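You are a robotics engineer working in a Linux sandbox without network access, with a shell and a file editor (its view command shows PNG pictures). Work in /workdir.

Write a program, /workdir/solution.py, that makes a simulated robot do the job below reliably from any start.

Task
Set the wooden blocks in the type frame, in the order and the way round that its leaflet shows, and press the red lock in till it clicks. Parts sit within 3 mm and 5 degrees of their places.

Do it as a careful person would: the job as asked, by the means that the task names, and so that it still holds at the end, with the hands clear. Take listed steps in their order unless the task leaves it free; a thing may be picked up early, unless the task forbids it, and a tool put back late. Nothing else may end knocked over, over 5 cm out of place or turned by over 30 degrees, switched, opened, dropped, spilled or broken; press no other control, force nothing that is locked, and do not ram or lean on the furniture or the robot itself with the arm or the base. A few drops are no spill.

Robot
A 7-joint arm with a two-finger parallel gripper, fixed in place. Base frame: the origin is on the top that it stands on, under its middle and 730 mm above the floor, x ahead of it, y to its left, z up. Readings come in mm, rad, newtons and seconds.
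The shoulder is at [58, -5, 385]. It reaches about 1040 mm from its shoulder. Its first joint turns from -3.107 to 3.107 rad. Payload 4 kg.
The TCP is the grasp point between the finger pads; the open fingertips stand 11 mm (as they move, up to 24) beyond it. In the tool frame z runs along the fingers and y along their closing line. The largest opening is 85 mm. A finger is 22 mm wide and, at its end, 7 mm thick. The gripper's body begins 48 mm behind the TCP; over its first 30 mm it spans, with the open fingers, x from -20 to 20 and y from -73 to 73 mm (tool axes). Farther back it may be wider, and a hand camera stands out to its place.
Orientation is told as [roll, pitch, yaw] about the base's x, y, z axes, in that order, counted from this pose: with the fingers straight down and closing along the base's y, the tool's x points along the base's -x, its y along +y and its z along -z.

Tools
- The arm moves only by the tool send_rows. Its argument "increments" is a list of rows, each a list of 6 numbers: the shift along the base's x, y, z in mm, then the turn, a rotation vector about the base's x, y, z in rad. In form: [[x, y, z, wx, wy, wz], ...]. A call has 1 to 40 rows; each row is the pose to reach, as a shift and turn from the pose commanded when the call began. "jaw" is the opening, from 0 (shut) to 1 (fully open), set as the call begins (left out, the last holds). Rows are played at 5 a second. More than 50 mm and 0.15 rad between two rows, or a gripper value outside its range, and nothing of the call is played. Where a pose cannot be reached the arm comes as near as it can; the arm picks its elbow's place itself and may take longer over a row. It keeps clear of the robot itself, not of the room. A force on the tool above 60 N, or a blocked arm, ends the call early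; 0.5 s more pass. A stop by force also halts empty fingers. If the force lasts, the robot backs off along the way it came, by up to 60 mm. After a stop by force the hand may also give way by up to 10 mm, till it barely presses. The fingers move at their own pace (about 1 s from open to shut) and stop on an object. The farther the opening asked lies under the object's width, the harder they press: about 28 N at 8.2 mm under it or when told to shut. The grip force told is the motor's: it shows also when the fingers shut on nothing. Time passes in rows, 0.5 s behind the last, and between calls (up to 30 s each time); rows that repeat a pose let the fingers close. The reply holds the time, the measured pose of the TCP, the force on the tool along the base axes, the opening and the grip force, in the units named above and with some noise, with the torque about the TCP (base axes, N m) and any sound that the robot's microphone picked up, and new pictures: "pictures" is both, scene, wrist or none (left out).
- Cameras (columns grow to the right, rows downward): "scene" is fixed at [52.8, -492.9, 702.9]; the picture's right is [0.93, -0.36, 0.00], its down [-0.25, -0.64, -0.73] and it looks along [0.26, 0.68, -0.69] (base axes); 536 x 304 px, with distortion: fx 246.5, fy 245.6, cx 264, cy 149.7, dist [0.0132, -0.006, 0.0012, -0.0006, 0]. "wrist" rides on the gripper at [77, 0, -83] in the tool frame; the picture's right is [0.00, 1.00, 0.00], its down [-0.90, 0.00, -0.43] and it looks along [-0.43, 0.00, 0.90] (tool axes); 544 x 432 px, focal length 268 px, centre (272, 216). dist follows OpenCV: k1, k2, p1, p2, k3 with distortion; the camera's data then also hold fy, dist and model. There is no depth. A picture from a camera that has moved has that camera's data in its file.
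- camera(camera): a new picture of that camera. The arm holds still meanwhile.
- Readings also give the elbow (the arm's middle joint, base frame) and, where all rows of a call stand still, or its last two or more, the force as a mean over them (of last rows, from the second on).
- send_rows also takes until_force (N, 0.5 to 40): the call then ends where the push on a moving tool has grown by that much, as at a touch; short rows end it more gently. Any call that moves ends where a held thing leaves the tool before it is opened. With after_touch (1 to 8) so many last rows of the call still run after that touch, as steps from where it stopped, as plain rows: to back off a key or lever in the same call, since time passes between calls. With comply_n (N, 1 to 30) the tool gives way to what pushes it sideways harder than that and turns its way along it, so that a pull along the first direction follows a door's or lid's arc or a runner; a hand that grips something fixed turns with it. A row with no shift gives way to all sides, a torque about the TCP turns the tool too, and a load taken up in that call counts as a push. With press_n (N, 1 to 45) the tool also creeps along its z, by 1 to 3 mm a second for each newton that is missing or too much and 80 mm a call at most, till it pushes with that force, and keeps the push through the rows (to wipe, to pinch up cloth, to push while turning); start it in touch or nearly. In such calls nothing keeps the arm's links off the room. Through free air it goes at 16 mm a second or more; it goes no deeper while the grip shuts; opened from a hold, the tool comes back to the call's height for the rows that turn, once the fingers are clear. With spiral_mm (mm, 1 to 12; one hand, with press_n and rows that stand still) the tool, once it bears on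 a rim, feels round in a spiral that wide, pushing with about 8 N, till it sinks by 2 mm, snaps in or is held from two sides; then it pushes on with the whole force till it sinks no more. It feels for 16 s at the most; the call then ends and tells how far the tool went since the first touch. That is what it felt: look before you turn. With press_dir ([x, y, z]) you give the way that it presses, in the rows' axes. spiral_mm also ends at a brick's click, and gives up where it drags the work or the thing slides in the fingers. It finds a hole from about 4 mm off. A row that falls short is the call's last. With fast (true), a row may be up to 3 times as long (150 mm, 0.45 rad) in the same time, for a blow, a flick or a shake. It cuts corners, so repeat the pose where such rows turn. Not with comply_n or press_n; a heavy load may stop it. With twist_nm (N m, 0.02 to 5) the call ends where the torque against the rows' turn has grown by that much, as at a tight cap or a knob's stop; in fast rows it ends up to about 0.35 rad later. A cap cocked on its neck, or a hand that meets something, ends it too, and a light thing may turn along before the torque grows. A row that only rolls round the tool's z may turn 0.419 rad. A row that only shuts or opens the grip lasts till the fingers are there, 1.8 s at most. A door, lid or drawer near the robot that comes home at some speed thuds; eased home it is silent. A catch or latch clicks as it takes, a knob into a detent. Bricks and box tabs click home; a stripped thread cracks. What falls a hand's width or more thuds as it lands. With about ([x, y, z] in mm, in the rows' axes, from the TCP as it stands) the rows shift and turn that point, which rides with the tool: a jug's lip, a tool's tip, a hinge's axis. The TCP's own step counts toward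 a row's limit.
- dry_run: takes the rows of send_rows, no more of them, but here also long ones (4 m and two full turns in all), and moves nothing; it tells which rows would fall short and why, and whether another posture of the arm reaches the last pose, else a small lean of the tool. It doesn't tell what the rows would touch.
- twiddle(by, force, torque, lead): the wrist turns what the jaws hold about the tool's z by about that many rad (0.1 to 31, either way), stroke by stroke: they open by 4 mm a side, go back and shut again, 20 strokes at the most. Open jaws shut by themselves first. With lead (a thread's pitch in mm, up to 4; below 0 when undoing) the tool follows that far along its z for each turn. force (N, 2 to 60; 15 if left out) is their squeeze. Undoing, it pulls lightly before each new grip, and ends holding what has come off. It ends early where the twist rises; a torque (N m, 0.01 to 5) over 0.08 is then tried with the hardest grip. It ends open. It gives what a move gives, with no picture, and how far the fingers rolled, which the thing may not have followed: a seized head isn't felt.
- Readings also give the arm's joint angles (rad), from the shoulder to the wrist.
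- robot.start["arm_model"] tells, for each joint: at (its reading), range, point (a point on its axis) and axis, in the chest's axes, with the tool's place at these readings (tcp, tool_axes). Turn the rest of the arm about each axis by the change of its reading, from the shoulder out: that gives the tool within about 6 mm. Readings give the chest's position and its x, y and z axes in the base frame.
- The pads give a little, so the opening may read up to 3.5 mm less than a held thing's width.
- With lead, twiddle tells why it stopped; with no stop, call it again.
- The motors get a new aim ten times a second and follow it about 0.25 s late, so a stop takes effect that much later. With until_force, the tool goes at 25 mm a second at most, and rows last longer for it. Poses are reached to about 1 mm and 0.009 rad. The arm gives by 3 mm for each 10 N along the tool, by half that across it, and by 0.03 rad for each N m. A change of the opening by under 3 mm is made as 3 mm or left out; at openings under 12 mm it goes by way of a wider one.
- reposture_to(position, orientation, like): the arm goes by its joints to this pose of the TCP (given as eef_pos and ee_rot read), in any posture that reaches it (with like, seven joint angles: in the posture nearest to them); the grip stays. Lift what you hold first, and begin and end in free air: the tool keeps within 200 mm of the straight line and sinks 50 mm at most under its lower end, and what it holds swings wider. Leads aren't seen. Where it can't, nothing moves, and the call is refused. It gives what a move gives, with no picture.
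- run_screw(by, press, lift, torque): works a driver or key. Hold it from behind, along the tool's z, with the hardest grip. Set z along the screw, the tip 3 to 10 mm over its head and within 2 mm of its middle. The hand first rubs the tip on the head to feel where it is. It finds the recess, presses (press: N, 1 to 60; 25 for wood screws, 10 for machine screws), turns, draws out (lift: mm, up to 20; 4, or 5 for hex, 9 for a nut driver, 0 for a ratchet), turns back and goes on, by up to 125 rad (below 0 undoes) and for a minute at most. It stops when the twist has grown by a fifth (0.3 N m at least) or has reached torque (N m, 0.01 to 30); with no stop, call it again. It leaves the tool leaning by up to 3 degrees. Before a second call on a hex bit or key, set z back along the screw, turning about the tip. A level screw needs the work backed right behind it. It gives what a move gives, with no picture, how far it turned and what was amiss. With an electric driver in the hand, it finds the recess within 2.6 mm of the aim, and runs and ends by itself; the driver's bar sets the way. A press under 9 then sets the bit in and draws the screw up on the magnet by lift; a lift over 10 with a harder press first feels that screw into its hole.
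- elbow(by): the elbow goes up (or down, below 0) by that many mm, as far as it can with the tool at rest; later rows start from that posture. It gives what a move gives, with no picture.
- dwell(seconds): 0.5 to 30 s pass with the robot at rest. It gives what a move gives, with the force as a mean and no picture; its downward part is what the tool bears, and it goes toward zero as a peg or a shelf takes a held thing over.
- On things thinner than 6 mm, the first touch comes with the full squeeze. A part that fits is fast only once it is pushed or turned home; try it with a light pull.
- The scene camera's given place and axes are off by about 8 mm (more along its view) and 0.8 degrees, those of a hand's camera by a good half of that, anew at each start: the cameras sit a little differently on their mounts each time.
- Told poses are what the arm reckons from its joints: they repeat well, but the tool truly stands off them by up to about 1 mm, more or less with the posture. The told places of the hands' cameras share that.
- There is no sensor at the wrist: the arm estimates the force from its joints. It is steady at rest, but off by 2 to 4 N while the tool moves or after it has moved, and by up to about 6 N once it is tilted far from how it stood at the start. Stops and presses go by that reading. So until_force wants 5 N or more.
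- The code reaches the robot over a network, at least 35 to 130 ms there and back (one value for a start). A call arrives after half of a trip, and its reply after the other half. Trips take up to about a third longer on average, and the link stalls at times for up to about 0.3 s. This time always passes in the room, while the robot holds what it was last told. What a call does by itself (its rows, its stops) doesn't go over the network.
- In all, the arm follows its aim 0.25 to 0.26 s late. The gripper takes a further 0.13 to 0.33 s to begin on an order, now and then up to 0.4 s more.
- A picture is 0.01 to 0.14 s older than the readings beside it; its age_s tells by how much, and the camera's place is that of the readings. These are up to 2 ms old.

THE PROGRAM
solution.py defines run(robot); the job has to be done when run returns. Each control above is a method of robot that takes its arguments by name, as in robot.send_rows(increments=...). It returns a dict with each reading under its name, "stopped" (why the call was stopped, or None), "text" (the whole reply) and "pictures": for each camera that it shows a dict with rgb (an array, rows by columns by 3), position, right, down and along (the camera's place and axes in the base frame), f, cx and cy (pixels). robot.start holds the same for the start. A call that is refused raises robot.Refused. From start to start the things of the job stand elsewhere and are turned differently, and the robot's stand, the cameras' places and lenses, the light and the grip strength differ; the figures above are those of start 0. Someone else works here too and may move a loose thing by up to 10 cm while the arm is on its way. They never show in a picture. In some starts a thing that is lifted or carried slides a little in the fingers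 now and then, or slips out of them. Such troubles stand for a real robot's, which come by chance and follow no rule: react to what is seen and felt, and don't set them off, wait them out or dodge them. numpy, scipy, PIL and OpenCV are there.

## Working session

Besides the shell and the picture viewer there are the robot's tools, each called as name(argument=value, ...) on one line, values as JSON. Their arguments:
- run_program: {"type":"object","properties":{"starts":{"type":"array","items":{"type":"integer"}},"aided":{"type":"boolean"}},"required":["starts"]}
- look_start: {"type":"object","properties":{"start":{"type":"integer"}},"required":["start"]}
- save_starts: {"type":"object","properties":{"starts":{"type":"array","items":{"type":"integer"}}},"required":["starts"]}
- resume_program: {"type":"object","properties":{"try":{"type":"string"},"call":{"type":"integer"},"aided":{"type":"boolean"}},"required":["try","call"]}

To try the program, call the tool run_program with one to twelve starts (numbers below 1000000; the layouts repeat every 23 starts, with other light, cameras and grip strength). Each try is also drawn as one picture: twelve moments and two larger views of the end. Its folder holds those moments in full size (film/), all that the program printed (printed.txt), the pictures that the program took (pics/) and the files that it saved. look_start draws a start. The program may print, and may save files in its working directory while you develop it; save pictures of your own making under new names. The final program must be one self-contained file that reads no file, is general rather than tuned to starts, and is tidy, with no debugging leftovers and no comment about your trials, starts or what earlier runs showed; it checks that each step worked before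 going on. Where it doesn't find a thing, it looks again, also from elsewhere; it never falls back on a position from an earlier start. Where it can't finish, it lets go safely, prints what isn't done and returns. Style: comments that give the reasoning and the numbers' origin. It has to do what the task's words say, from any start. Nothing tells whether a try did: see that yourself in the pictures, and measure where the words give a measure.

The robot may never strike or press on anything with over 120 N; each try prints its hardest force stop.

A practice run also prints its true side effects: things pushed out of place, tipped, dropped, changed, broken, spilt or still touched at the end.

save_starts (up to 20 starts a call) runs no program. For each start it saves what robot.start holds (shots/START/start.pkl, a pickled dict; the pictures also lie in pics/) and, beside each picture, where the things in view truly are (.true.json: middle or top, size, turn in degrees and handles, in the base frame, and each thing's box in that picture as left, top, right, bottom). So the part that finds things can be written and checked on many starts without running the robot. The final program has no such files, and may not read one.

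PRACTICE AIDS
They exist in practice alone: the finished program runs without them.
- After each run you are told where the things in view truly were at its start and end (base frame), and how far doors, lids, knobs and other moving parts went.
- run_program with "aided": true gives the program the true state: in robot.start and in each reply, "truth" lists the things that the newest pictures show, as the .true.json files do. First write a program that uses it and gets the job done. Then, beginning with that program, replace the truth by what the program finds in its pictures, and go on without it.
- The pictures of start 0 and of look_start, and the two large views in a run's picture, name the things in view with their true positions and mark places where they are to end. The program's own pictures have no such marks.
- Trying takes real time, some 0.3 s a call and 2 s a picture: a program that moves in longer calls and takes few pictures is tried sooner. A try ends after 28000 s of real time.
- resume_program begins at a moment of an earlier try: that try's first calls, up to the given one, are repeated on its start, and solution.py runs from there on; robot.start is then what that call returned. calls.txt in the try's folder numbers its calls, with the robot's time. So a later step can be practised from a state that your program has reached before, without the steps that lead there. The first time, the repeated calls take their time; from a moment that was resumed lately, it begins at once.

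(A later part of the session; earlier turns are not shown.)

```bash
cd /workdir; ls -R runs/003_start1 | head -70; cat runs/003_start1/calls.txt | cut -c1-200; head -c 6000 runs/003_start1/printed.txt
```

```text
runs/003_start1:
calls.txt
film
film.png
pics
pics.pkl
printed.txt
solution.py

runs/003_start1/film:
00_0s.png
01_6s.png
02_6s.png
03_11s.png
04_14s.png
05_14s.png
06_16s.png
07_16s.png
08_18s.png
09_19s.png
10_19s.png
11_19s.png

runs/003_start1/pics:
000_scene.json
000_scene.png
000_wrist.json
000_wrist.png
001_wrist.json
001_wrist.png
002_wrist.json
002_wrist.png
004_wrist.json
004_wrist.png
005_wrist.json
005_wrist.png
006_wrist.json
006_wrist.png
007_wrist.json
007_wrist.png
009_wrist.json
009_wrist.png
010_scene.json
010_scene.png
010_wrist.json
010_wrist.png
011_scene.json
011_scene.png
011_wrist.json
011_wrist.png
012_scene.json
012_scene.png
012_wrist.json
012_wrist.png
013_scene.json
013_scene.png
013_wrist.json
013_wrist.png
1 4.3 s send_rows
2 6.0 s send_rows
3 7.6 s send_rows
4 8.8 s send_rows
5 9.6 s send_rows
6 11.2 s send_rows
7 12.5 s send_rows
8 14.4 s send_rows
9 16.2 s send_rows
10 18.0 s send_rows
11 19.4 s send_rows
[{'name': 'drop block', 'centre': [390.0, 298.0, 12.0], 'size': [27.0, 50.0, 23.0], 'yaw': -31.0, 'tilt': 0, 'foot_top_z': [0.0, 23.0]}, {'name': 'letter t block', 'centre': [460.0, 83.0, 12.0], 'size': [31.0, 50.0, 23.0], 'yaw': -42.0, 'tilt': 0, 'foot_top_z': [0.0, 23.0]}, {'name': 'letter n block', 'centre': [462.0, -28.0, 12.0], 'size': [40.0, 50.0, 23.0], 'yaw': -131.0, 'tilt': 0, 'foot_top_z': [0.0, 23.0]}, {'name': 'letter i block', 'centre': [173.0, -25.0, 12.0], 'size': [19.0, 50.0, 23.0], 'yaw': 20.0, 'tilt': 0, 'foot_top_z': [0.0, 23.0]}, {'name': 'letter r block', 'centre': [354.0, -3.0, 12.0], 'size': [37.0, 50.0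, 23.0], 'yaw': -61.0, 'tilt': 0, 'foot_top_z': [0.0, 23.0]}, {'name': 'letter p block', 'centre': [236.0, -176.0, 12.0], 'size': [34.0, 50.0, 23.0], 'yaw': -96.0, 'tilt': 0, 'foot_top_z': [0.0, 23.0]}, {'name': 'leaf block', 'centre': [567.0, 137.0, 12.0], 'size': [44.0, 50.0, 23.0], 'yaw': -3.0, 'tilt': 0, 'foot_top_z': [0.0, 23.0]}, {'name': 'red lock', 'centre': [285.0, -60.0, 10.0], 'size': [24.0, 50.0, 21.0], 'yaw': 49.0, 'tilt': 0, 'foot_top_z': [0.0, 21.0]}, {'name': 'scrap tray', 'centre': [651.0, 417.0, 13.0], 'size': [95.0, 245.0, 25.0], 'yaw': 45.0, 'tilt': 0, 'foot_top_z': [0.0, 25.0]}, {'name': 'type leaflet', 'centre': [163.0, 408.0, 133.0], 'size': [420.0, 193.0, 265.0], 'yaw': 41.0, 'tilt': 0, 'foot_top_z': [0.0, 265.0]}]
[-0.53953699  0.62066631 -0.56442286]
clock: 4.3
eef_pos: [259.7, 302.7, 309.8]
ee_rot: [0.016, -0.515, 2.202]
force: [0.7, -0.4, 0.9]
wrist_torque: [-0.06, 0.17, -0.02]
width: 85.3
grasp_force: 0.0
joint angles: [0.194, 1.751, -2.602, 2.023, 1.234, 2.049, 3.056]
elbow: [469.8, 63.0, 313.2]
out of reach, approached as far as the arm can: row 17 (row 17: joint 6, 7 at its end (1 is at the shoulder); short by 5.0 mm and 0.07 rad)
joints allow a turn about the tool's z of: [6.283, 0.0]
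chest position: [-0.2, -0.0, 384.9]
chest axes: [[1.0, 0.0, 0.0], [0.0, 1.0, 0.0], [0.0, 0.0, 1.0]]
clock: 6.0
eef_pos: [120.0, 280.0, 258.5]
ee_rot: [0.018, -0.511, 2.203]
force: [0.8, -1.5, -0.7]
mean force: [0.46, -1.2, -0.73]
wrist_torque: [0.21, 0.33, -0.01]
width: 85.3
grasp_force: 0.1
joint angles: [0.213, 1.602, -2.337, 2.443, 1.218, 1.616, 2.618]
elbow: [475.0, 72.8, 376.2]
joints allow a turn about the tool's z of: [6.283, -0.524]
chest position: [-0.2, -0.0, 384.9]
chest axes: [[1.0, 0.0, 0.0], [0.0, 1.0, 0.0], [0.0, 0.0, 1.0]]
clock: 7.6
eef_pos: [210.7, 359.2, 258.9]
ee_rot: [0.023, -0.513, 2.204]
force: [1.4, -1.3, 0.1]
mean force: [1.92, -0.86, -0.48]
wrist_torque: [0.14, 0.26, -0.07]
width: 85.3
grasp_force: 0.0
joint angles: [0.208, 1.735, -2.288, 2.094, 1.368, 1.758, 3.04]
elbow: [470.0, 70.2, 321.0]
joints allow a turn about the tool's z of: [6.283, 0.0]
chest position: [-0.2, -0.0, 384.9]
chest axes: [[1.0, 0.0, 0.0], [0.0, 1.0, 0.0], [0.0, 0.0, 1.0]]
clock: 8.8
eef_pos: [232.3, 376.4, 259.0]
ee_rot: [0.023, -0.511, 2.198]
force: [1.0, -1.3, -0.2]
wrist_torque: [0.3, 0.28, -0.03]
width: 85.3
grasp_force: 0.1
joint angles: [0.386, 1.874, -2.538, 2.016, 1.482, 2.053, 3.063]
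elbow: [438.9, 135.0, 262.0]
out of reach, approached as far as the arm can: row 1 (row 1: joint 6, 7 at its end (1 is at the shoulder); short by 12.0 mm and 0.017 rad)
joints allow a turn about the tool's z of: [6.283, 0.0]
chest position: [-0.2, -0.0, 384.9]
chest axes: [[1.0, 0.0, 0.0], [0.0, 1.0, 0.0], [0.0, 0.0, 1.0]]
clock: 9.6
eef_pos: [229.5, 377.1, 246.2]
ee_rot: [0.032, -0.508, 2.185]
force: [0.8, -0.8, -0.3]
wrist_torque: [0.08, 0.3, -0.04]
width: 85.3
grasp_force: 0.1
joint angles: [0.38, 1.901, -2.513, 2.032, 1.503, 2.04, 3.06]
elbow: [437.0, 132.0, 251.8]
out of reach, approached as far as the arm can: row 1 (row 1: joint 6, 7 at its end (1 is at the shoulder); short by 23.0 mm and 0.0 rad)
joints allow a turn about the tool's z of: [6.283, 0.0]
chest position: [-0.2, -0.0, 384.9]
chest axes: [[1.0, 0.0, 0.0], [0.0, 1.0, 0.0], [0.0, 0.0, 1.0]]
clock: 11.2
eef_pos: [139.4, 298.5, 246.3]
ee_rot: [0.031, -0.508, 2.183]
force: [1.5, 0.2, -0.1]
mean force: [0.85, -0.44, -0.15]
wrist_torque: [-0.07, 0.22, -0.01]
width: 85.3
grasp_force: 0.2
joint angles: [0.234, 1.702, -2.332, 2.384, 1.285, 1.709, 2.69]
elbow: [470.0, 81.1, 334.0]
joints allow a turn about the tool's z of: [6.283, -0.524]
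chest position: [-0.2, -0.0, 384.9]
chest axes: [[1.0, 0.0, 0.0], [0.0, 1.0, 0.0], [0.0, 0.0, 1.0]]
clock: 12.5
eef_pos: [98.6, 263.8, 245.9]
ee_rot: [0.031, -0.508, 2.185]
force: [1.6, -1.2, -0.1]
wrist_torque: [0.14, 0.3, -0.15]
width: 85.3
grasp_force: 0.1
joint angles: [0.201, 1.543, -2.278, 2.531, 1.23, 1.501, 2.52]
elbow: [474.8, 68.1, 402.0]
out of reach, approached as far as the arm can: row 2 (row 2: joint 4 at its end (1 is at the shoulder); short by 27.0 mm and 0.0 rad)
joints allow a turn about the tool's z of: [6.283, -0.524]
chest position: [-0.2, -0.0, 384.9]
chest axes: [[1.0, 0.0, 0.0], [0.0, 1.0, 0.0], [0.0, 0.0, 1.0]]
clock: 14.4
eef_pos: [297.1, 135.4, 343.6]
ee_rot: [-0.05, 0.391, 2.194]
force: [0.9, -0.6, -1.1]
wrist_torque: [-0.12, 0.17, 0.06]
width: 85.3
grasp_force: 0.0
joint angles: [0.009, 1.056, -2.051, 2.117, 0.906, 2.053, 3.065]
elbow: [423.9, -11.1, 597.0]
out of reach, approached as far as the arm can: row 7 (row 7: joint 6, 7 at its end (1 is at the shoulder); short by 20.0 mm and 0.07 rad)
joints allow a turn about the tool's z of: [6.283, 0.0]
chest position: [-0.2, -0.0, 384.9]
chest axes: [[1.0, 0.0, 0.0], [0.0, 1.0, 0.0], [0.0, 0.0, 1.0]]
clock: 16.2
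eef_pos: [296.8, 135.7, 193.3]
ee_rot: [-0.059, 0.389, 2.19]
force: [0.3, -0.2, 0.5]
mean force: [0.11, -0.04, -0.29]
wrist_torque: [-0.09, 0.14, 0.1]
width: 85.3
grasp_force: 0.0
joint angles: [0.098, 1.255, -1.676, 2.372, 1.23, 1.808, 2.88]
elbow: [457.2, 26.1, 521.0]
joints allow a turn about the tool's z of: [6.283, -0.175]
chest position: [-0.2, -0.0, 384.9]
chest axes: [[1.0, 0.0, 0.0], [0.0, 1.0, 0.0], [0.0, 0.0, 1.0]]
clock: 18.0
eef_pos: [354.7, 203.7, 126.1]
ee_rot: [-0.058, 0.386,
```

View /workdir/runs/003_start1/film.png

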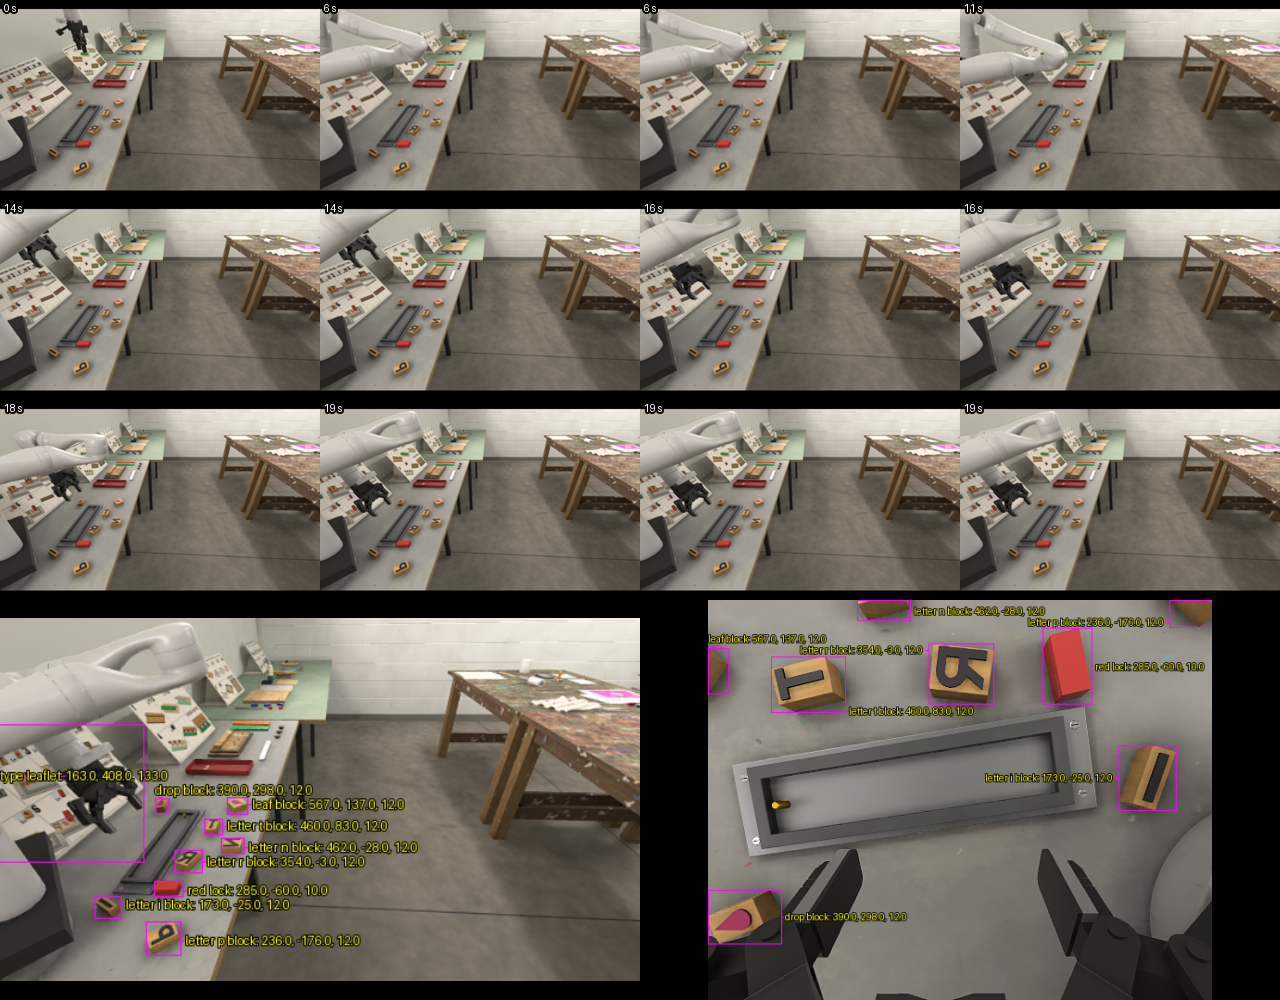

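```bash
cd /workdir; python3 -c "
import pickle,cv2,numpy as np
P=pickle.load(open('runs/003_start1/pics.pkl','rb'))
for i,p in enumerate(P):
    im=p['rgb'][::-1,::-1,::-1]
    cv2.imwrite(f'tmp/l{i}.png',cv2.resize(im,None,fx=2.5,fy=2.5,interpolation=cv2.INTER_CUBIC))
"
```

```text
(no output)
```

View /workdir/tmp/l0.png

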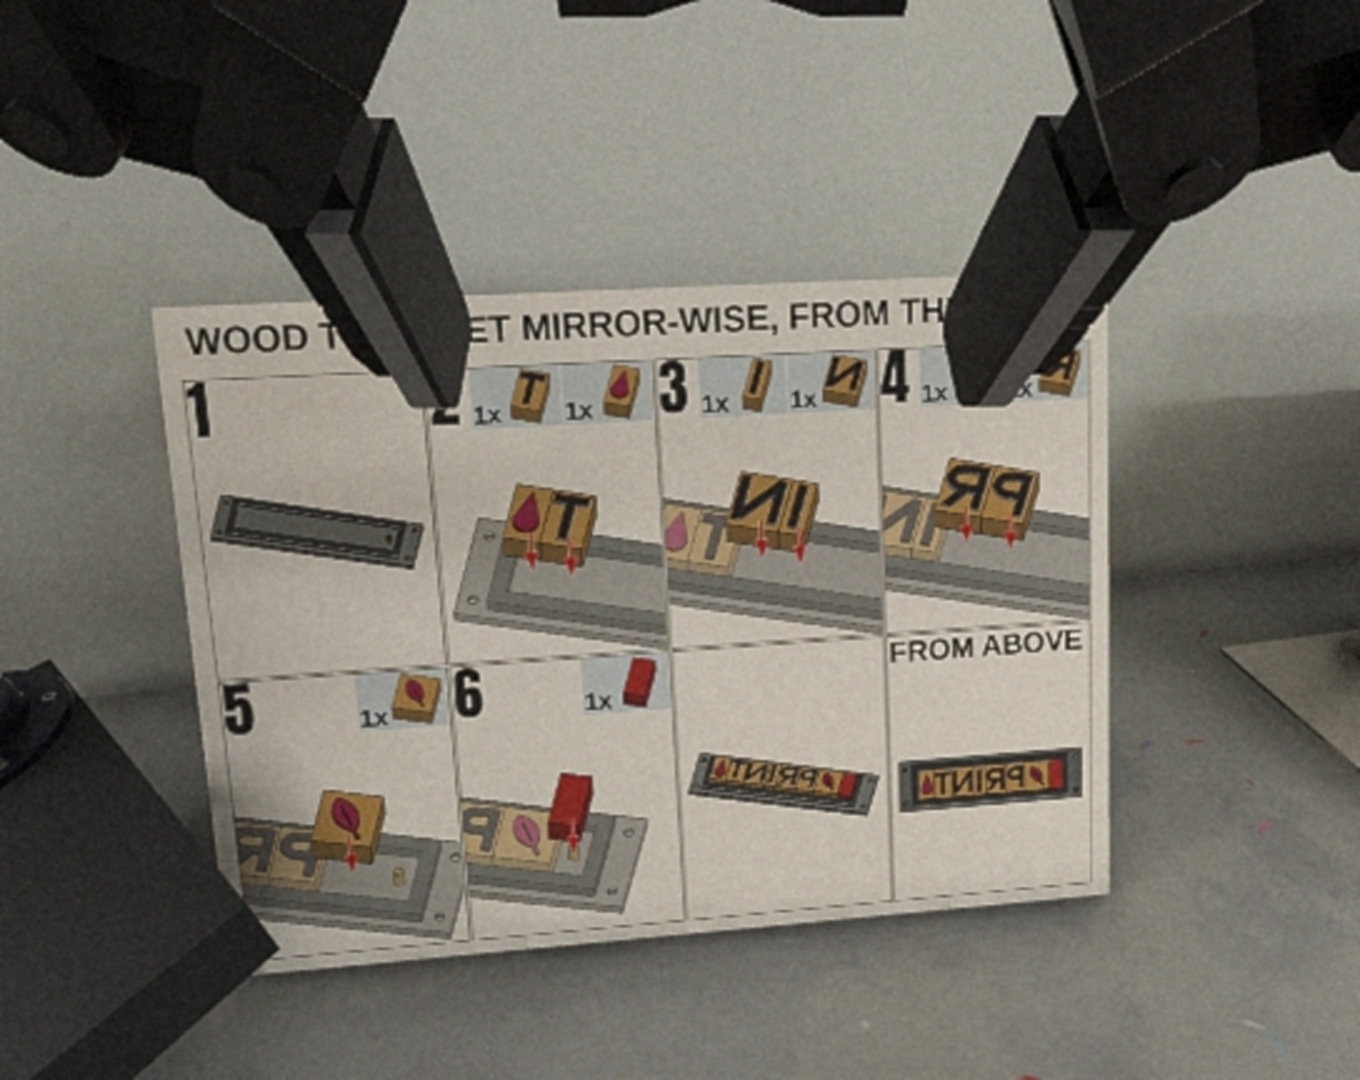

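View /workdir/tmp/l5.png

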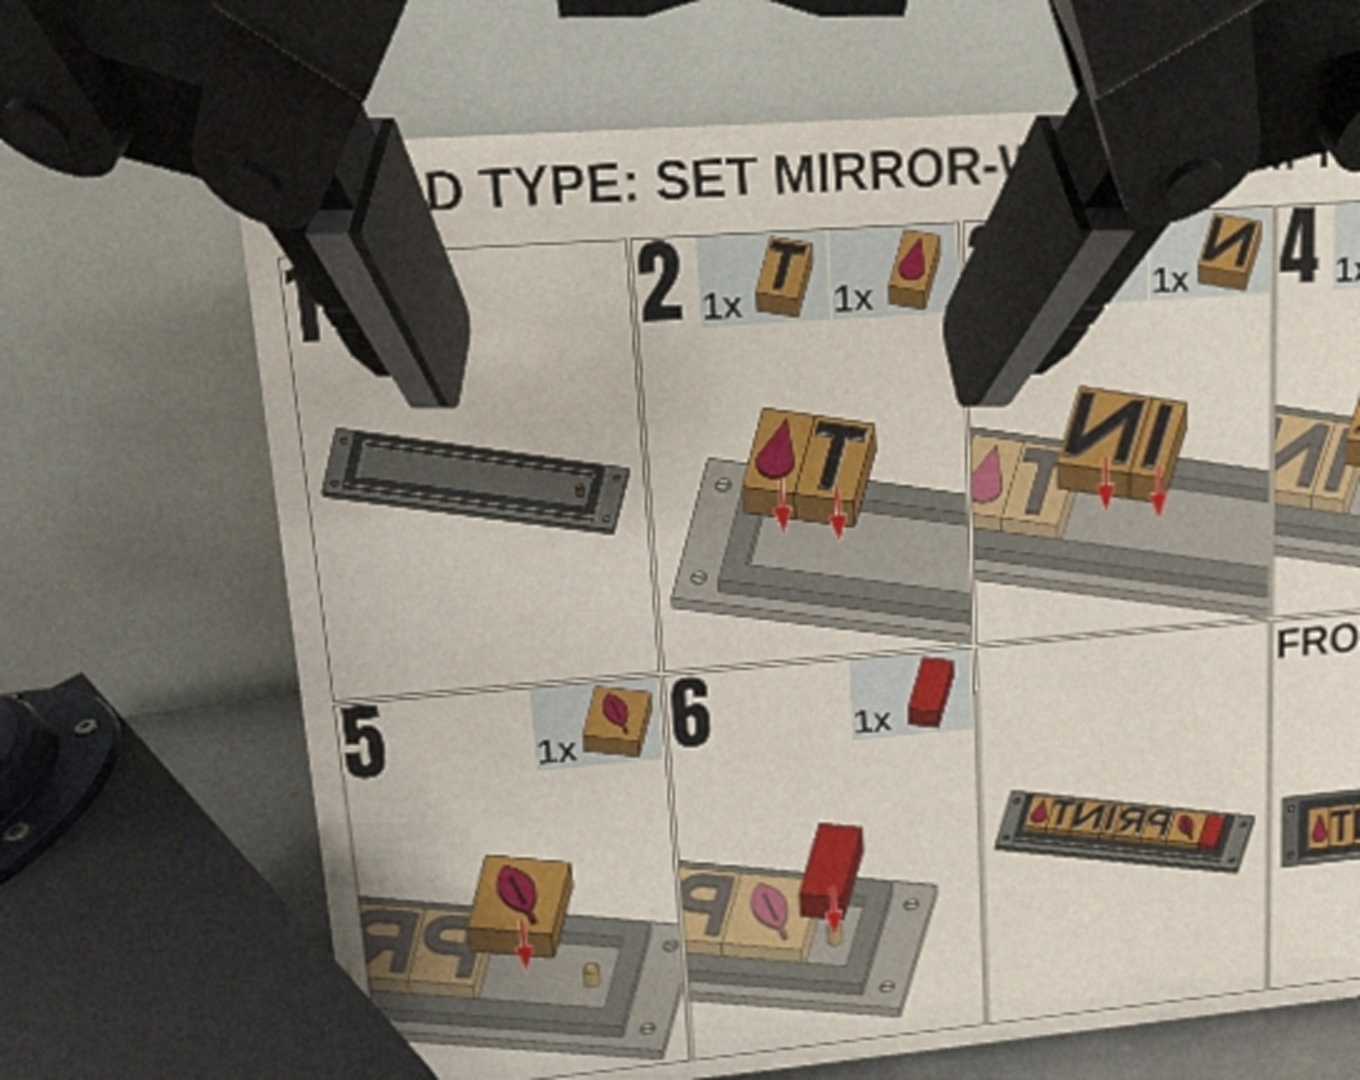

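View /workdir/tmp/l1.png

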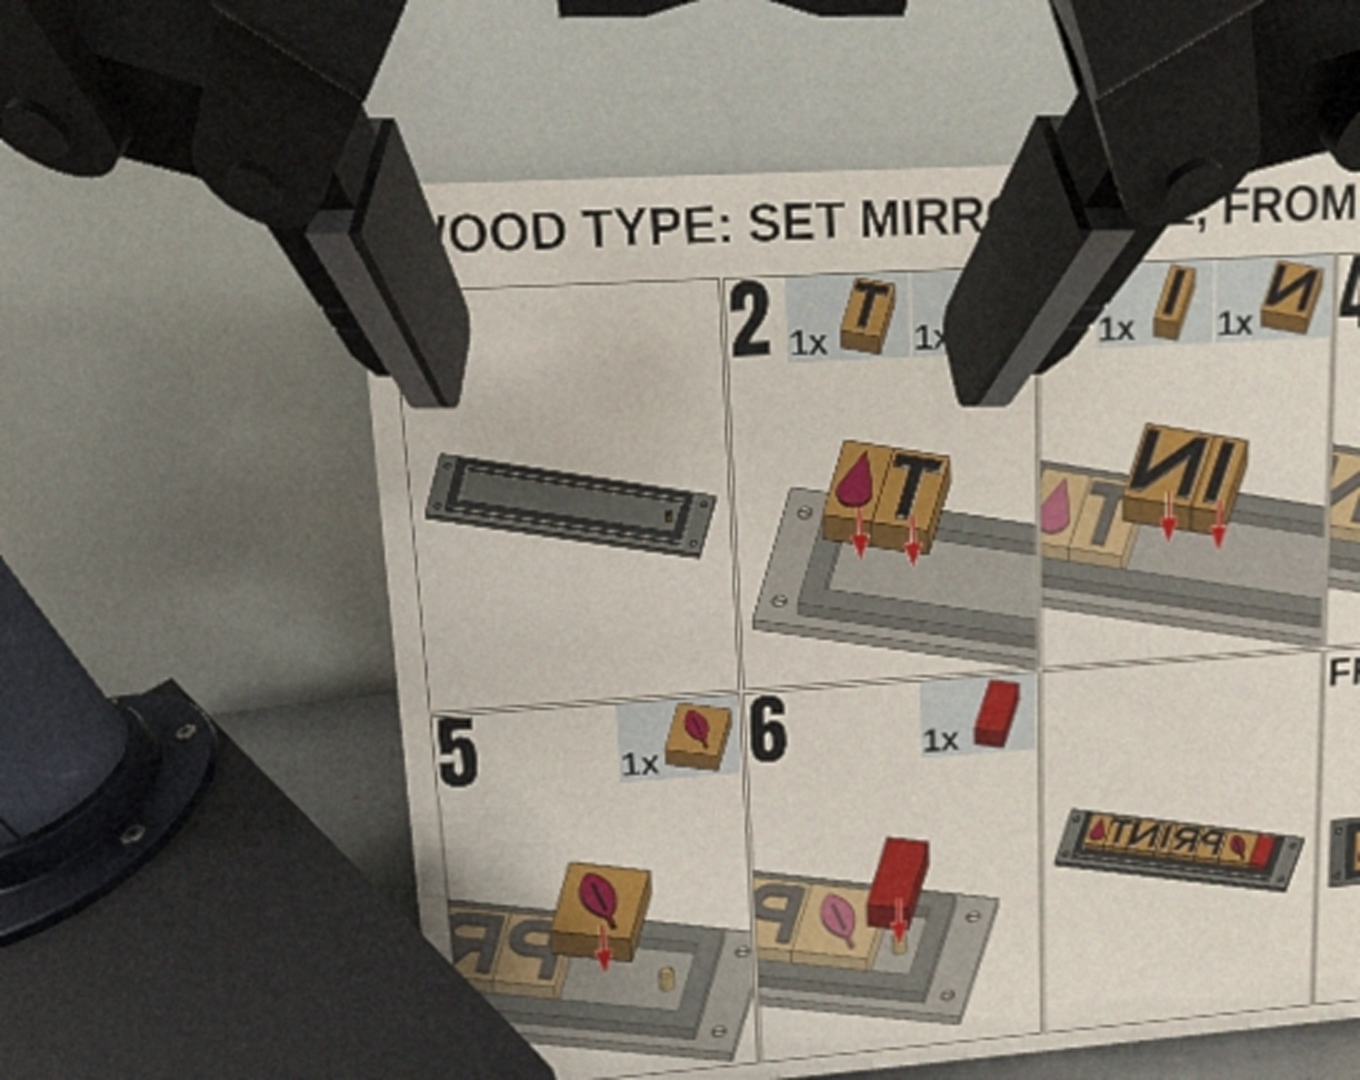

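View /workdir/tmp/l9.png

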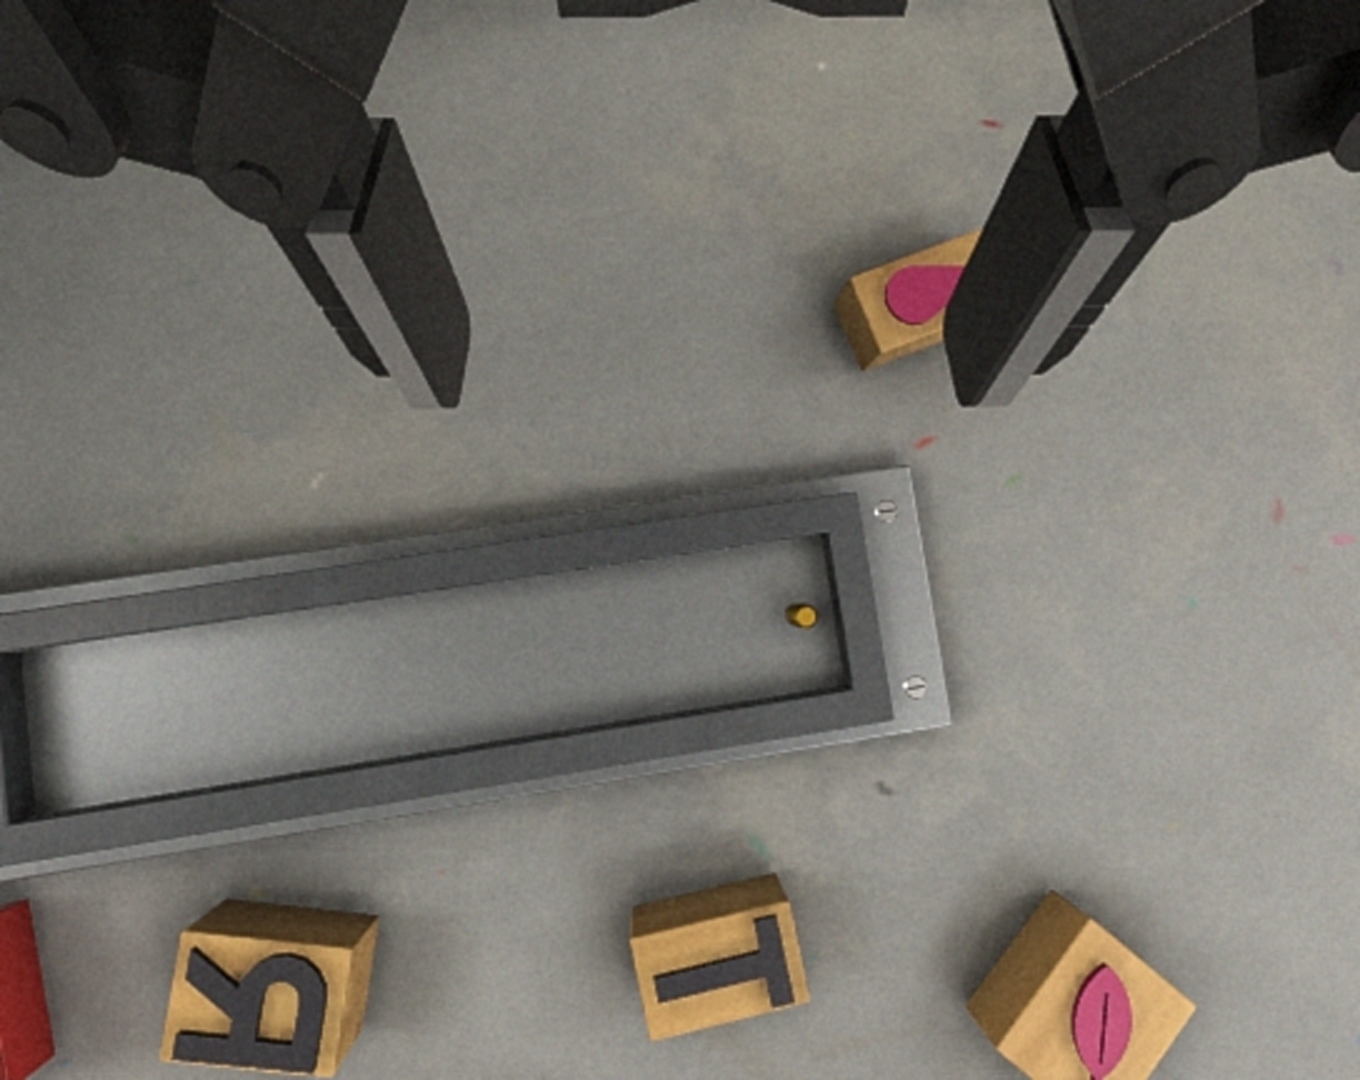

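View /workdir/tmp/l10.png

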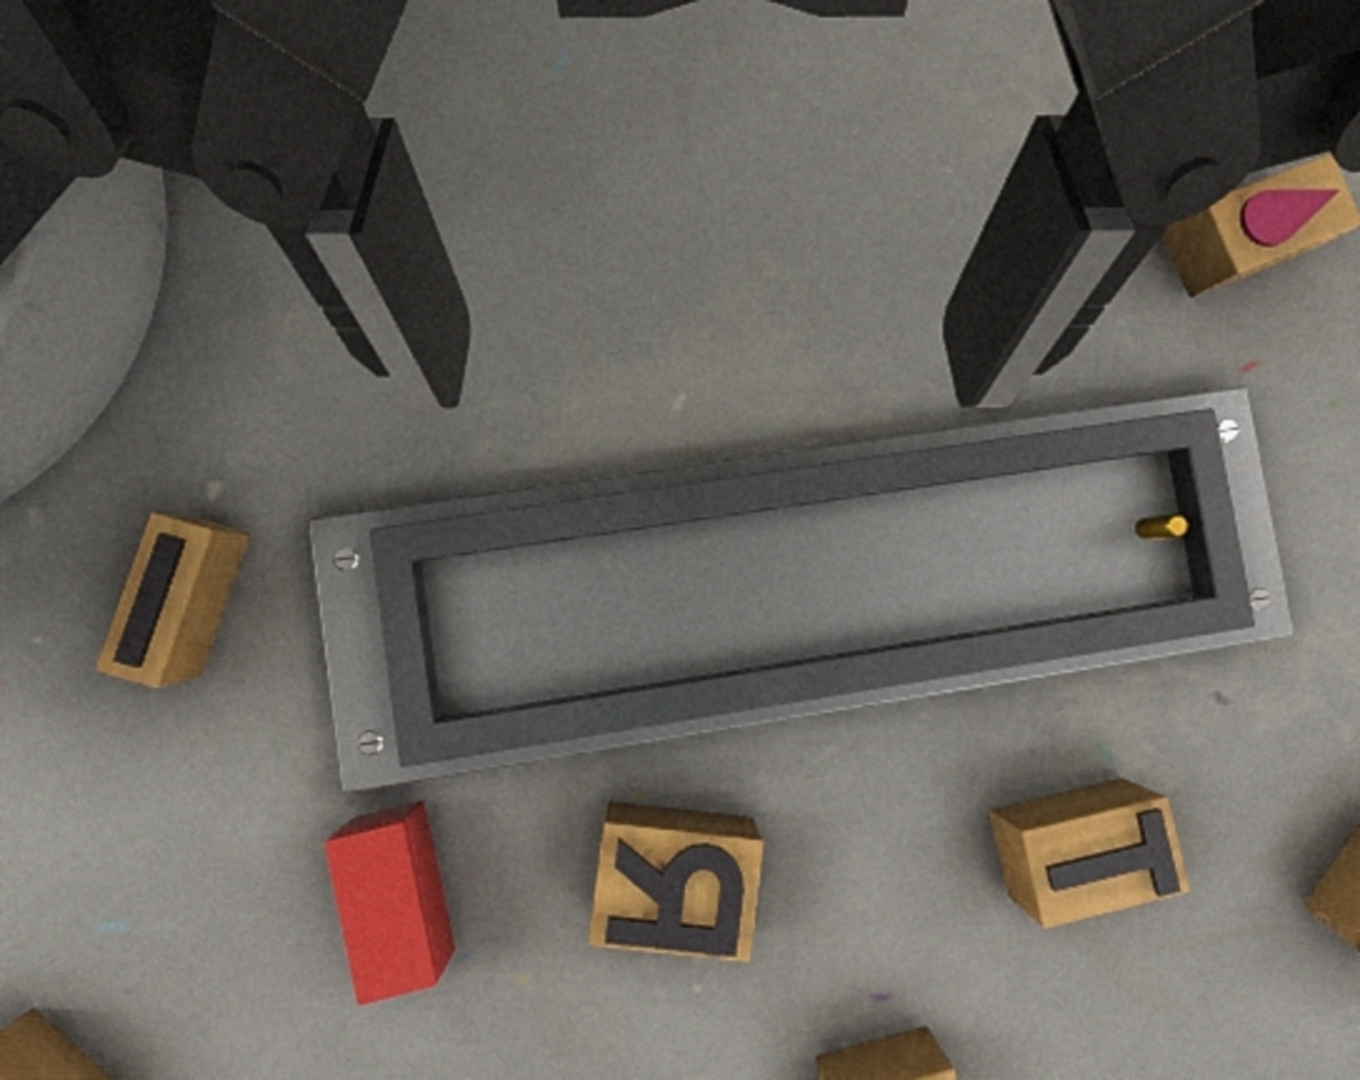

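```bash
cd /workdir; cat > lib0.py <<'EOF'
import numpy as np, cv2, pickle
from scipy.spatial.transform import Rotation as Rot
R0 = np.diag([-1.0, 1.0, -1.0])
def rot_of(rpy): return Rot.from_euler('xyz', rpy).as_matrix() @ R0
def rpy_of(R): return Rot.from_matrix(R@R0).as_euler('xyz')
def Rz(a): return Rot.from_rotvec([0,0,a]).as_matrix()
def Ry(a): return Rot.from_rotvec([0,a,0]).as_matrix()
def Rx(a): return Rot.from_rotvec([a,0,0]).as_matrix()
def wrap(a): return (a+np.pi)%(2*np.pi)-np.pi
def tool(h,lean=0.0):
    # heading h: the camera side; lean>0 tips the wrist toward the camera side
    return Rz(h)@Ry(lean)@np.diag([1.,-1,-1])
CAM=np.array([77,0,-83.])
class Kin:
    def __init__(s,start):
        m=start['arm_model']; s.at=np.array(m['at']); s.rng=np.array(m['range'])
        s.pt=np.array(m['point'])+start['chest position']; s.ax=np.array(m['axis']); s.ax/=np.linalg.norm(s.ax,axis=1)[:,None]
        s.tcp=np.array(m['tcp'])+start['chest position']; s.Rt=np.array(m['tool_axes']).T
    def fk(s,q):
        R=np.eye(3); t=np.zeros(3); P=[];A=[]
        Rs=Rot.from_rotvec(s.ax*(q-s.at)[:,None]).as_matrix()
        for i in range(7):
            P.append(R@s.pt[i]+t); A.append(R@s.ax[i])
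            t=t+R@(s.pt[i]-Rs[i]@s.pt[i]); R=R@Rs[i]
        return R@s.tcp+t,R@s.Rt,np.array(P),np.array(A)
    def ik(s,p,R):
        w=p-309.5*R[:,2]-s.pt[1]; az=np.arctan2(w[1],w[0]); d=np.linalg.norm(w)
        q4=np.arccos(np.clip((d*d-420.8**2-314.4**2)/(2*420.8*314.4),-1,1))
        q2=np.arctan2(np.hypot(w[0],w[1]),w[2])-np.arctan2(314.4*np.sin(q4),420.8+314.4*np.cos(q4))
        q=np.array([az,q2,0,q4,0,np.pi-q2-q4,wrap(np.arctan2(R[1,0],R[0,0])-az)])
        fr=[0,1,3,4,5,6]
        for _ in range(30):
            pp,RR,P,A=s.fk(q)
            e=np.r_[(p-pp)/300,Rot.from_matrix(R@RR.T).as_rotvec()]
            if np.linalg.norm(e)<1e-3: break
            J=np.vstack([np.cross(A,pp-P).T/300,A.T])[:,fr]
            q[fr]+=J.T@np.linalg.solve(J@J.T+1e-3*np.eye(6),e)
        q=wrap(q)
        return q, np.min(np.minimum(q-s.rng[:,0],s.rng[:,1]-q))
class Arm:
    def __init__(s, robot):
        s.r=robot; s.last=robot.start; s.k=Kin(robot.start); s.log=[]
        s.sync(robot.start)
    def sync(s,r):
        s.last=r; s.p=np.array(r['eef_pos'],float); s.R=rot_of(r['ee_rot'])
    def go(s,p,R,step=45,rstep=0.14,hold=1,**kw):
        p=np.array(p,float); d=p-s.p; w=Rot.from_matrix(R@s.R.T).as_rotvec()
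        n=max(1,int(np.ceil(max(np.linalg.norm(d)/step,np.linalg.norm(w)/rstep))))
        rows=[list(np.r_[d,w]*(i+1)/n) for i in range(n)]
        rows+= [rows[-1]]*hold
        s.last=r=s.r.send_rows(increments=rows,**kw); s.log.append(r)
        s.p=p; s.R=R
        print('GO',np.round(p,1),'err',np.round(r['eef_pos']-p,1),np.round(Rot.from_matrix(rot_of(r['ee_rot'])@R.T).as_rotvec(),4),'q',r['joint angles'],'ik',np.round(s.k.ik(p,R)[0],2),'F',r['force'],'w',r['width'],r['grasp_force'],'stop',r['stopped'], [l for l in r['text'].split('\n') if l.split(':')[0] not in ('clock','eef_pos','ee_rot','force','mean force','wrist_torque','width','grasp_force','joint angles','elbow','chest position','chest axes')])
        return r
    def post(s,p,R):
        q,m=s.k.ik(np.array(p,float),R)
        r=s.r.reposture_to(position=list(map(float,p)),orientation=list(rpy_of(R)),like=list(q)); s.log.append(r)
        print('POST',np.round(q,2),m); print(r['text'])
        s.last=r; s.p=np.array(p,float); s.R=R
        return r
EOF
python3 - <<'EOF'
exec(open('/workdir/lib0.py').read())
st=pickle.load(open('/workdir/shots/1/start.pkl','rb'))
k=Kin(st)
print(k.fk(np.array(st['joint angles']))[:2], st['eef_pos'])
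for r in (175,200,230,260,290,320,400,600,750):
  for lean in (0,0.2,0.4):
    q,m=k.ik(np.array([r,0,20.]),tool(0,lean)); print(r,lean,np.round(q,2),round(m,2))
for s in range(12):
    st=pickle.load(open(f'/workdir/shots/{s}/start.pkl','rb')); p=st['pictures']['wrist']
    R=rot_of(st['ee_rot'])
    print(s,p['f'],p['cx'],p['cy'],p.get('dist'),np.round(R.T@(p['position']-st['eef_pos']),1),np.round(R.T@p['along'],3),st['arm_model']['point'][0],st['chest position'], st['pictures']['scene']['f'], st['pictures']['scene'].get('dist'))
EOF
cat lib0.py > solution.py; cat >> solution.py <<'EOF'
def run(robot):
    a=Arm(robot)
    th=np.radians(45); u=np.array([np.cos(th),np.sin(th),0]); v=np.array([-u[1],u[0],0]); c=np.array([320,120,0.])
    a.go(a.p+[0,-60,60],a.R)
    a.post(c+[40,0,380],tool(th,0))
    r=robot.dry_run(increments=[[0,0,-300,0,0,0],[-200,-100,-350,0,0,0],[-260,-120,-350,0,0,0]]); print(r)
    for du,dv,z,dh,lean in [(40,0,380,0,0),(40,0,380,0,-0.3),(40,-40,330,-1.5,-0.2),(40,0,330,1.5,0),(60,0,200,0,0),(60,0,200,1.57,0),(60,0,200,2.8,0),(60,0,200,1.0,0),(60,0,200,-1.57,0),(60,0,200,-2.5,0),
        (60,0,100,-1.57,0),(60,0,100,0,0),(120,0,70,0,0),(150,0,70,-0.8,0),(150,0,70,-1.57,0),(150,0,70,-2.4,0),(100,0,70,-0.5,0),(100,0,70,1.57,0),(0,0,70,0,0.1),(-100,0,70,0,0.3),(-100,0,45,0,0.3),(0,0,150,0,0.3),(60,-140,100,0,0),(60,-140,100,-1.2,-0.3),(140,-140,60,-1.2,-0.3),(0,-140,80,-1.2,0),(-120,-140,80,-1.2,0),(-160,-60,80,-1.0,0.4),(-60,-100,250,-1.0,0.4),(40,0,380,0,0)]:
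        a.go(c+u*du+v*dv+[0,0,z],tool(th+dh,lean),pictures='wrist',hold=2)
    pickle.dump(a.log,open('log.pkl','wb'))
EOF
```

```text
(array([485.42049013, 308.59129937, 326.7784282 ]), array([[-9.99998299e-01, -8.20744516e-04,  1.75156526e-03],
       [-8.21132269e-04,  9.99999694e-01, -1.92215790e-04],
       [-1.75137694e-03, -1.93503594e-04, -9.99998578e-01]])) [485.2, 308.4, 326.5]
175 0 [-0.01  1.53  0.    2.95 -0.   -1.33  0.01] -0.42
175 0.2 [-0.01  1.14  0.    2.72 -0.   -0.51  0.01] -0.18
175 0.4 [-0.01  1.06  0.    2.51 -0.05 -0.03  0.06] 0.02
200 0 [-0.01  1.3   0.    2.85 -0.   -1.    0.01] -0.32
200 0.2 [-0.01  1.06  0.    2.64 -0.   -0.35  0.01] -0.1
200 0.4 [-0.01  1.02  0.    2.44  0.02  0.08 -0.02] 0.09
230 0 [-0.01  1.14  0.    2.74 -0.   -0.74  0.01] -0.21
230 0.2 [-0.01  1.    0.    2.54 -0.01 -0.2   0.01] -0.01
230 0.4 [-0.    1.    0.    2.34  0.01  0.2  -0.  ] 0.19
260 0 [-0.01  1.04  0.    2.65 -0.   -0.54  0.01] -0.12
260 0.2 [-0.01  0.96  0.    2.45 -0.01 -0.07  0.02] 0.08
260 0.4 [-0.    0.98  0.    2.25  0.01  0.31 -0.  ] 0.28
290 0 [-0.01  0.98  0.    2.55 -0.   -0.39  0.01] -0.02
290 0.2 [-0.    0.94  0.    2.36  0.02  0.05 -0.01] 0.17
290 0.4 [-0.    0.98  0.    2.16  0.    0.4  -0.  ] 0.37
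320 0 [-0.01  0.94  0.    2.46  0.   -0.25  0.01] 0.07
320 0.2 [-0.    0.93  0.    2.26  0.01  0.15 -0.01] 0.27
320 0.4 [-0.    0.98  0.    2.06  0.    0.5   0.  ] 0.47
400 0 [-0.    0.91  0.    2.21  0.01  0.03 -0.  ] 0.32
400 0.2 [-0.    0.94  0.    2.    0.    0.39  0.  ] 0.53
400 0.4 [-0.    1.03  0.    1.79  0.    0.73  0.  ] 0.74
600 0 [-0.    1.06  0.    1.5   0.    0.59  0.  ] 1.03
600 0.2 [-0.    1.16  0.    1.22  0.    0.96  0.  ] 1.04
600 0.4 [-0.    1.32  0.    0.89  0.    1.34  0.  ] 0.7
750 0 [-0.    1.36  0.    0.69  0.    1.09  0.  ] 0.66
750 0.2 [-0.    1.65  0.   -0.    0.    1.69  0.  ] -0.04
750 0.4 [-0.    0.71  0.    2.22  0.    0.52  0.  ] 0.31
0 267.8 272.0 216.0 None [ 77.   -0.7 -83.3] [-0.43  -0.001  0.903] [60.0, 0.0, -128.3] [-0.1, 0.1, 384.8] 246.5 [ 0.0132 -0.006   0.0012 -0.0006  0.    ]
1 267.8 272.0 216.0 None [ 75.7  -0.3 -83.1] [-0.429  0.     0.903] [60.0, 0.0, -128.3] [-0.2, -0.0, 384.9] 254.2 [ 0.0132 -0.006   0.0012 -0.0006  0.    ]
2 267.8 272.0 216.0 None [ 77.6  -0.1 -83.2] [-0.431  0.001  0.903] [60.0, 0.0, -128.3] [0.0, -0.1, 384.9] 209.8 [ 0.0132 -0.006   0.0012 -0.0006  0.    ]
3 267.8 272.0 216.0 None [ 75.8  -0.2 -83.1] [-0.43   0.     0.903] [60.0, 0.0, -128.3] [-0.0, 0.0, 384.7] 206.9 [ 0.0132 -0.006   0.0012 -0.0006  0.    ]
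4 267.8 272.0 216.0 None [ 77.1   1.3 -83.2] [-0.431  0.     0.902] [60.0, 0.0, -128.3] [0.1, 0.1, 384.6] 207.7 [ 0.0132 -0.006   0.0012 -0.0006  0.    ]
5 267.8 272.0 216.0 None [ 77.4   0.6 -83.2] [-0.429  0.002  0.903] [60.0, 0.0, -128.3] [-0.1, -0.0, 384.8] 258.7 [ 0.0132 -0.006   0.0012 -0.0006  0.    ]
6 267.8 272.0 216.0 None [ 76.9   1.1 -83.3] [-0.429  0.     0.903] [60.0, 0.0, -128.3] [0.2, 0.0, 384.7] 209.3 [ 0.0132 -0.006   0.0012 -0.0006  0.    ]
7 267.8 272.0 216.0 None [ 77.4  -0.6 -83.2] [-0.43  -0.001  0.903] [60.0, 0.0, -128.3] [0.0, -0.1, 384.6] 189.7 [ 0.0132 -0.006   0.0012 -0.0006  0.    ]
8 267.8 272.0 216.0 None [ 76.9   0.8 -83.3] [-0.428  0.001  0.904] [60.0, 0.0, -128.3] [-0.1, -0.0, 384.8] 178.3 [ 0.0132 -0.006   0.0012 -0.0006  0.    ]
9 267.8 272.0 216.0 None [ 76.3  -0.7 -83. ] [-0.431 -0.     0.903] [60.0, 0.0, -128.3] [-0.2, -0.2, 384.6] 220.0 [ 0.0132 -0.006   0.0012 -0.0006  0.    ]
10 267.8 272.0 216.0 None [ 77.4   0.9 -83.3] [-0.431  0.001  0.902] [60.0, 0.0, -128.3] [-0.1, 0.2, 384.8] 193.3 [ 0.0132 -0.006   0.0012 -0.0006  0.    ]
11 267.8 272.0 216.0 None [ 77.9  -0.6 -83. ] [-0.431 -0.002  0.902] [60.0, 0.0, -128.3] [0.0, -0.1, 384.8] 232.0 [ 0.0132 -0.006   0.0012 -0.0006  0.    ]
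```

run_program(starts=[1], aided=true)

```text
start 1: the program ran to its end; ended at 85 s after 33 calls; force stops 0; side effects: none; picture: runs/004_start1/film.png
truly, at the start (base frame, mm): drop block middle [390.0, 298.0, 12.0], turned -31.0 degrees; letter t block middle [460.0, 83.0, 12.0], turned -42.0 degrees; letter n block middle [462.0, -28.0, 12.0], turned -131.0 degrees; letter i block middle [173.0, -25.0, 12.0], turned 20.0 degrees; letter r block middle [354.0, -3.0, 12.0], turned -61.0 degrees; letter p block middle [236.0, -176.0, 12.0], turned -96.0 degrees; leaf block middle [567.0, 137.0, 12.0], turned -3.0 degrees; red lock middle [285.0, -60.0, 10.0], turned 49.0 degrees; scrap tray middle [651.0, 417.0, 13.0], turned 45.0 degrees; type leaflet middle [163.0, 408.0, 133.0], turned 41.0 degrees
truly, at the end (base frame, mm): drop block middle [390.0, 298.0, 12.0], turned -31.0 degrees; letter t block middle [460.0, 83.0, 12.0], turned -42.0 degrees; letter n block middle [462.0, -28.0, 12.0], turned -131.0 degrees; letter i block middle [173.0, -25.0, 12.0], turned 20.0 degrees; letter r block middle [354.0, -3.0, 12.0], turned -61.0 degrees; letter p block middle [236.0, -176.0, 12.0], turned -96.0 degrees; leaf block middle [567.0, 137.0, 12.0], turned -3.0 degrees; red lock middle [285.0, -60.0, 10.0], turned 49.0 degrees; type leaflet middle [163.0, 408.0, 133.0], turned 41.0 degrees
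top None ["joints allow a turn about the tool's z of: [4.887, -4.189]"]
GO [320. 120. 150.] err [-0.3 -0.1  0.4] [-0.0014  0.0014  0.0002] q [0.386, 0.62, -0.176, 2.089, 0.253, 0.752, 0.028] ik [0.51 0.61 0.   2.1  0.12 0.73 0.17] F [0.6, 0.4, -0.2] w 85.3 0.1 stop None ["joints allow a turn about the tool's z of: [4.712, -4.189]"]
GO [461.4  63.4 100. ] err [ 0.2 -0.5 -0.1] [-0.0035  0.0007 -0.0048] q [0.021, 0.747, -0.192, 1.991, 0.325, 0.433, 0.323] ik [0.15 0.73 0.   2.   0.   0.41 0.63] F [0.7, -0.5, -1.4] w 85.3 0.0 stop None ["joints allow a turn about the tool's z of: [4.712, -3.491]"]
GO [461.4  63.4 100. ] err [-0.6 -0.2  0. ] [ 0.001  -0.0048 -0.0001] q [0.511, 0.719, 0.286, 2.257, -0.241, -0.047, -0.489] ik [ 0.3   0.71  0.    2.24  1.75  0.2  -2.45] F [0.0, 0.4, -1.3] w 85.3 0.1 stop None ["joints allow a turn about the tool's z of: [3.84, -5.236]"]
GO [518. 120.  60.] err [-0.1  0.2 -0.7] [ 0.     0.    -0.001] q [0.62, 0.885, 0.323, 2.009, -0.305, 0.077, -0.548] ik [ 0.39  0.86  0.    2.    1.27  0.23 -2.05] F [0.3, -0.6, -0.6] w 85.3 0.1 stop None ["joints allow a turn about the tool's z of: [3.491, -5.236]"]
GO [419.  21.  80.] err [-0.4  0.2  0.4] [ 0.0025 -0.0044  0.003 ] q [0.098, 0.74, 0.059, 2.164, -0.18, 0.237, -0.291] ik [ 0.05  0.74  0.    2.16  0.    0.24 -0.47] F [0.7, 0.1, -0.5] w 85.3 0.1 stop None ["joints allow a turn about the tool's z of: [3.84, -4.712]"]
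GO [334.1 -63.8  80. ] err [-0.  -0.2  0.1] [-0.0008 -0.0018  0.003 ] q [-0.232, 0.71, 0.002, 2.41, -0.068, 0.021, -0.11] ik [-0.23  0.71  0.    2.41  0.01  0.02 -0.19] F [1.2, -0.9, 0.7] w 85.3 0.0 stop None ["joints allow a turn about the tool's z of: [4.363, -4.712]"]
GO [249.3 -35.6  80. ] err [ 0.5 -0.2  0.5] [-0.0022 -0.0016 -0.0032] q [-0.211, 0.794, -0.014, 2.307, 0.01, 0.438, -0.028] ik [-0.2   0.8   0.    2.31 -0.01  0.44 -0.  ] F [0.6, -1.7, 1.4] w 85.3 0.0 stop None ["joints allow a turn about the tool's z of: [4.363, -4.363]"]
GO [348.3   6.9 250. ] err [-0.2  0.2 -0.3] [-0.0027 -0.0035 -0.0022] q [-0.105, 0.464, -0.079, 1.911, -0.04, 1.159, -0.168] ik [-0.05  0.46  0.    1.91 -0.07  1.16 -0.12] F [0.6, -1.0, -0.2] w 85.3 0.0 stop None ["joints allow a turn about the tool's z of: [4.189, -4.712]"]
GO [348.3 148.3 380. ] err [-0.5 -0.1  0.4] [-0.0028  0.0028 -0.0018] q [0.122, 0.093, -0.382, 1.857, 0.038, 1.201, 0.269] ik [0.47 0.08 0.   1.87 0.   1.2  0.31] F [1.1, -2.0, -0.7] w 85.3 0.1 stop None ["joints allow a turn about the tool's z of: [3.316, -2.793]"]
```

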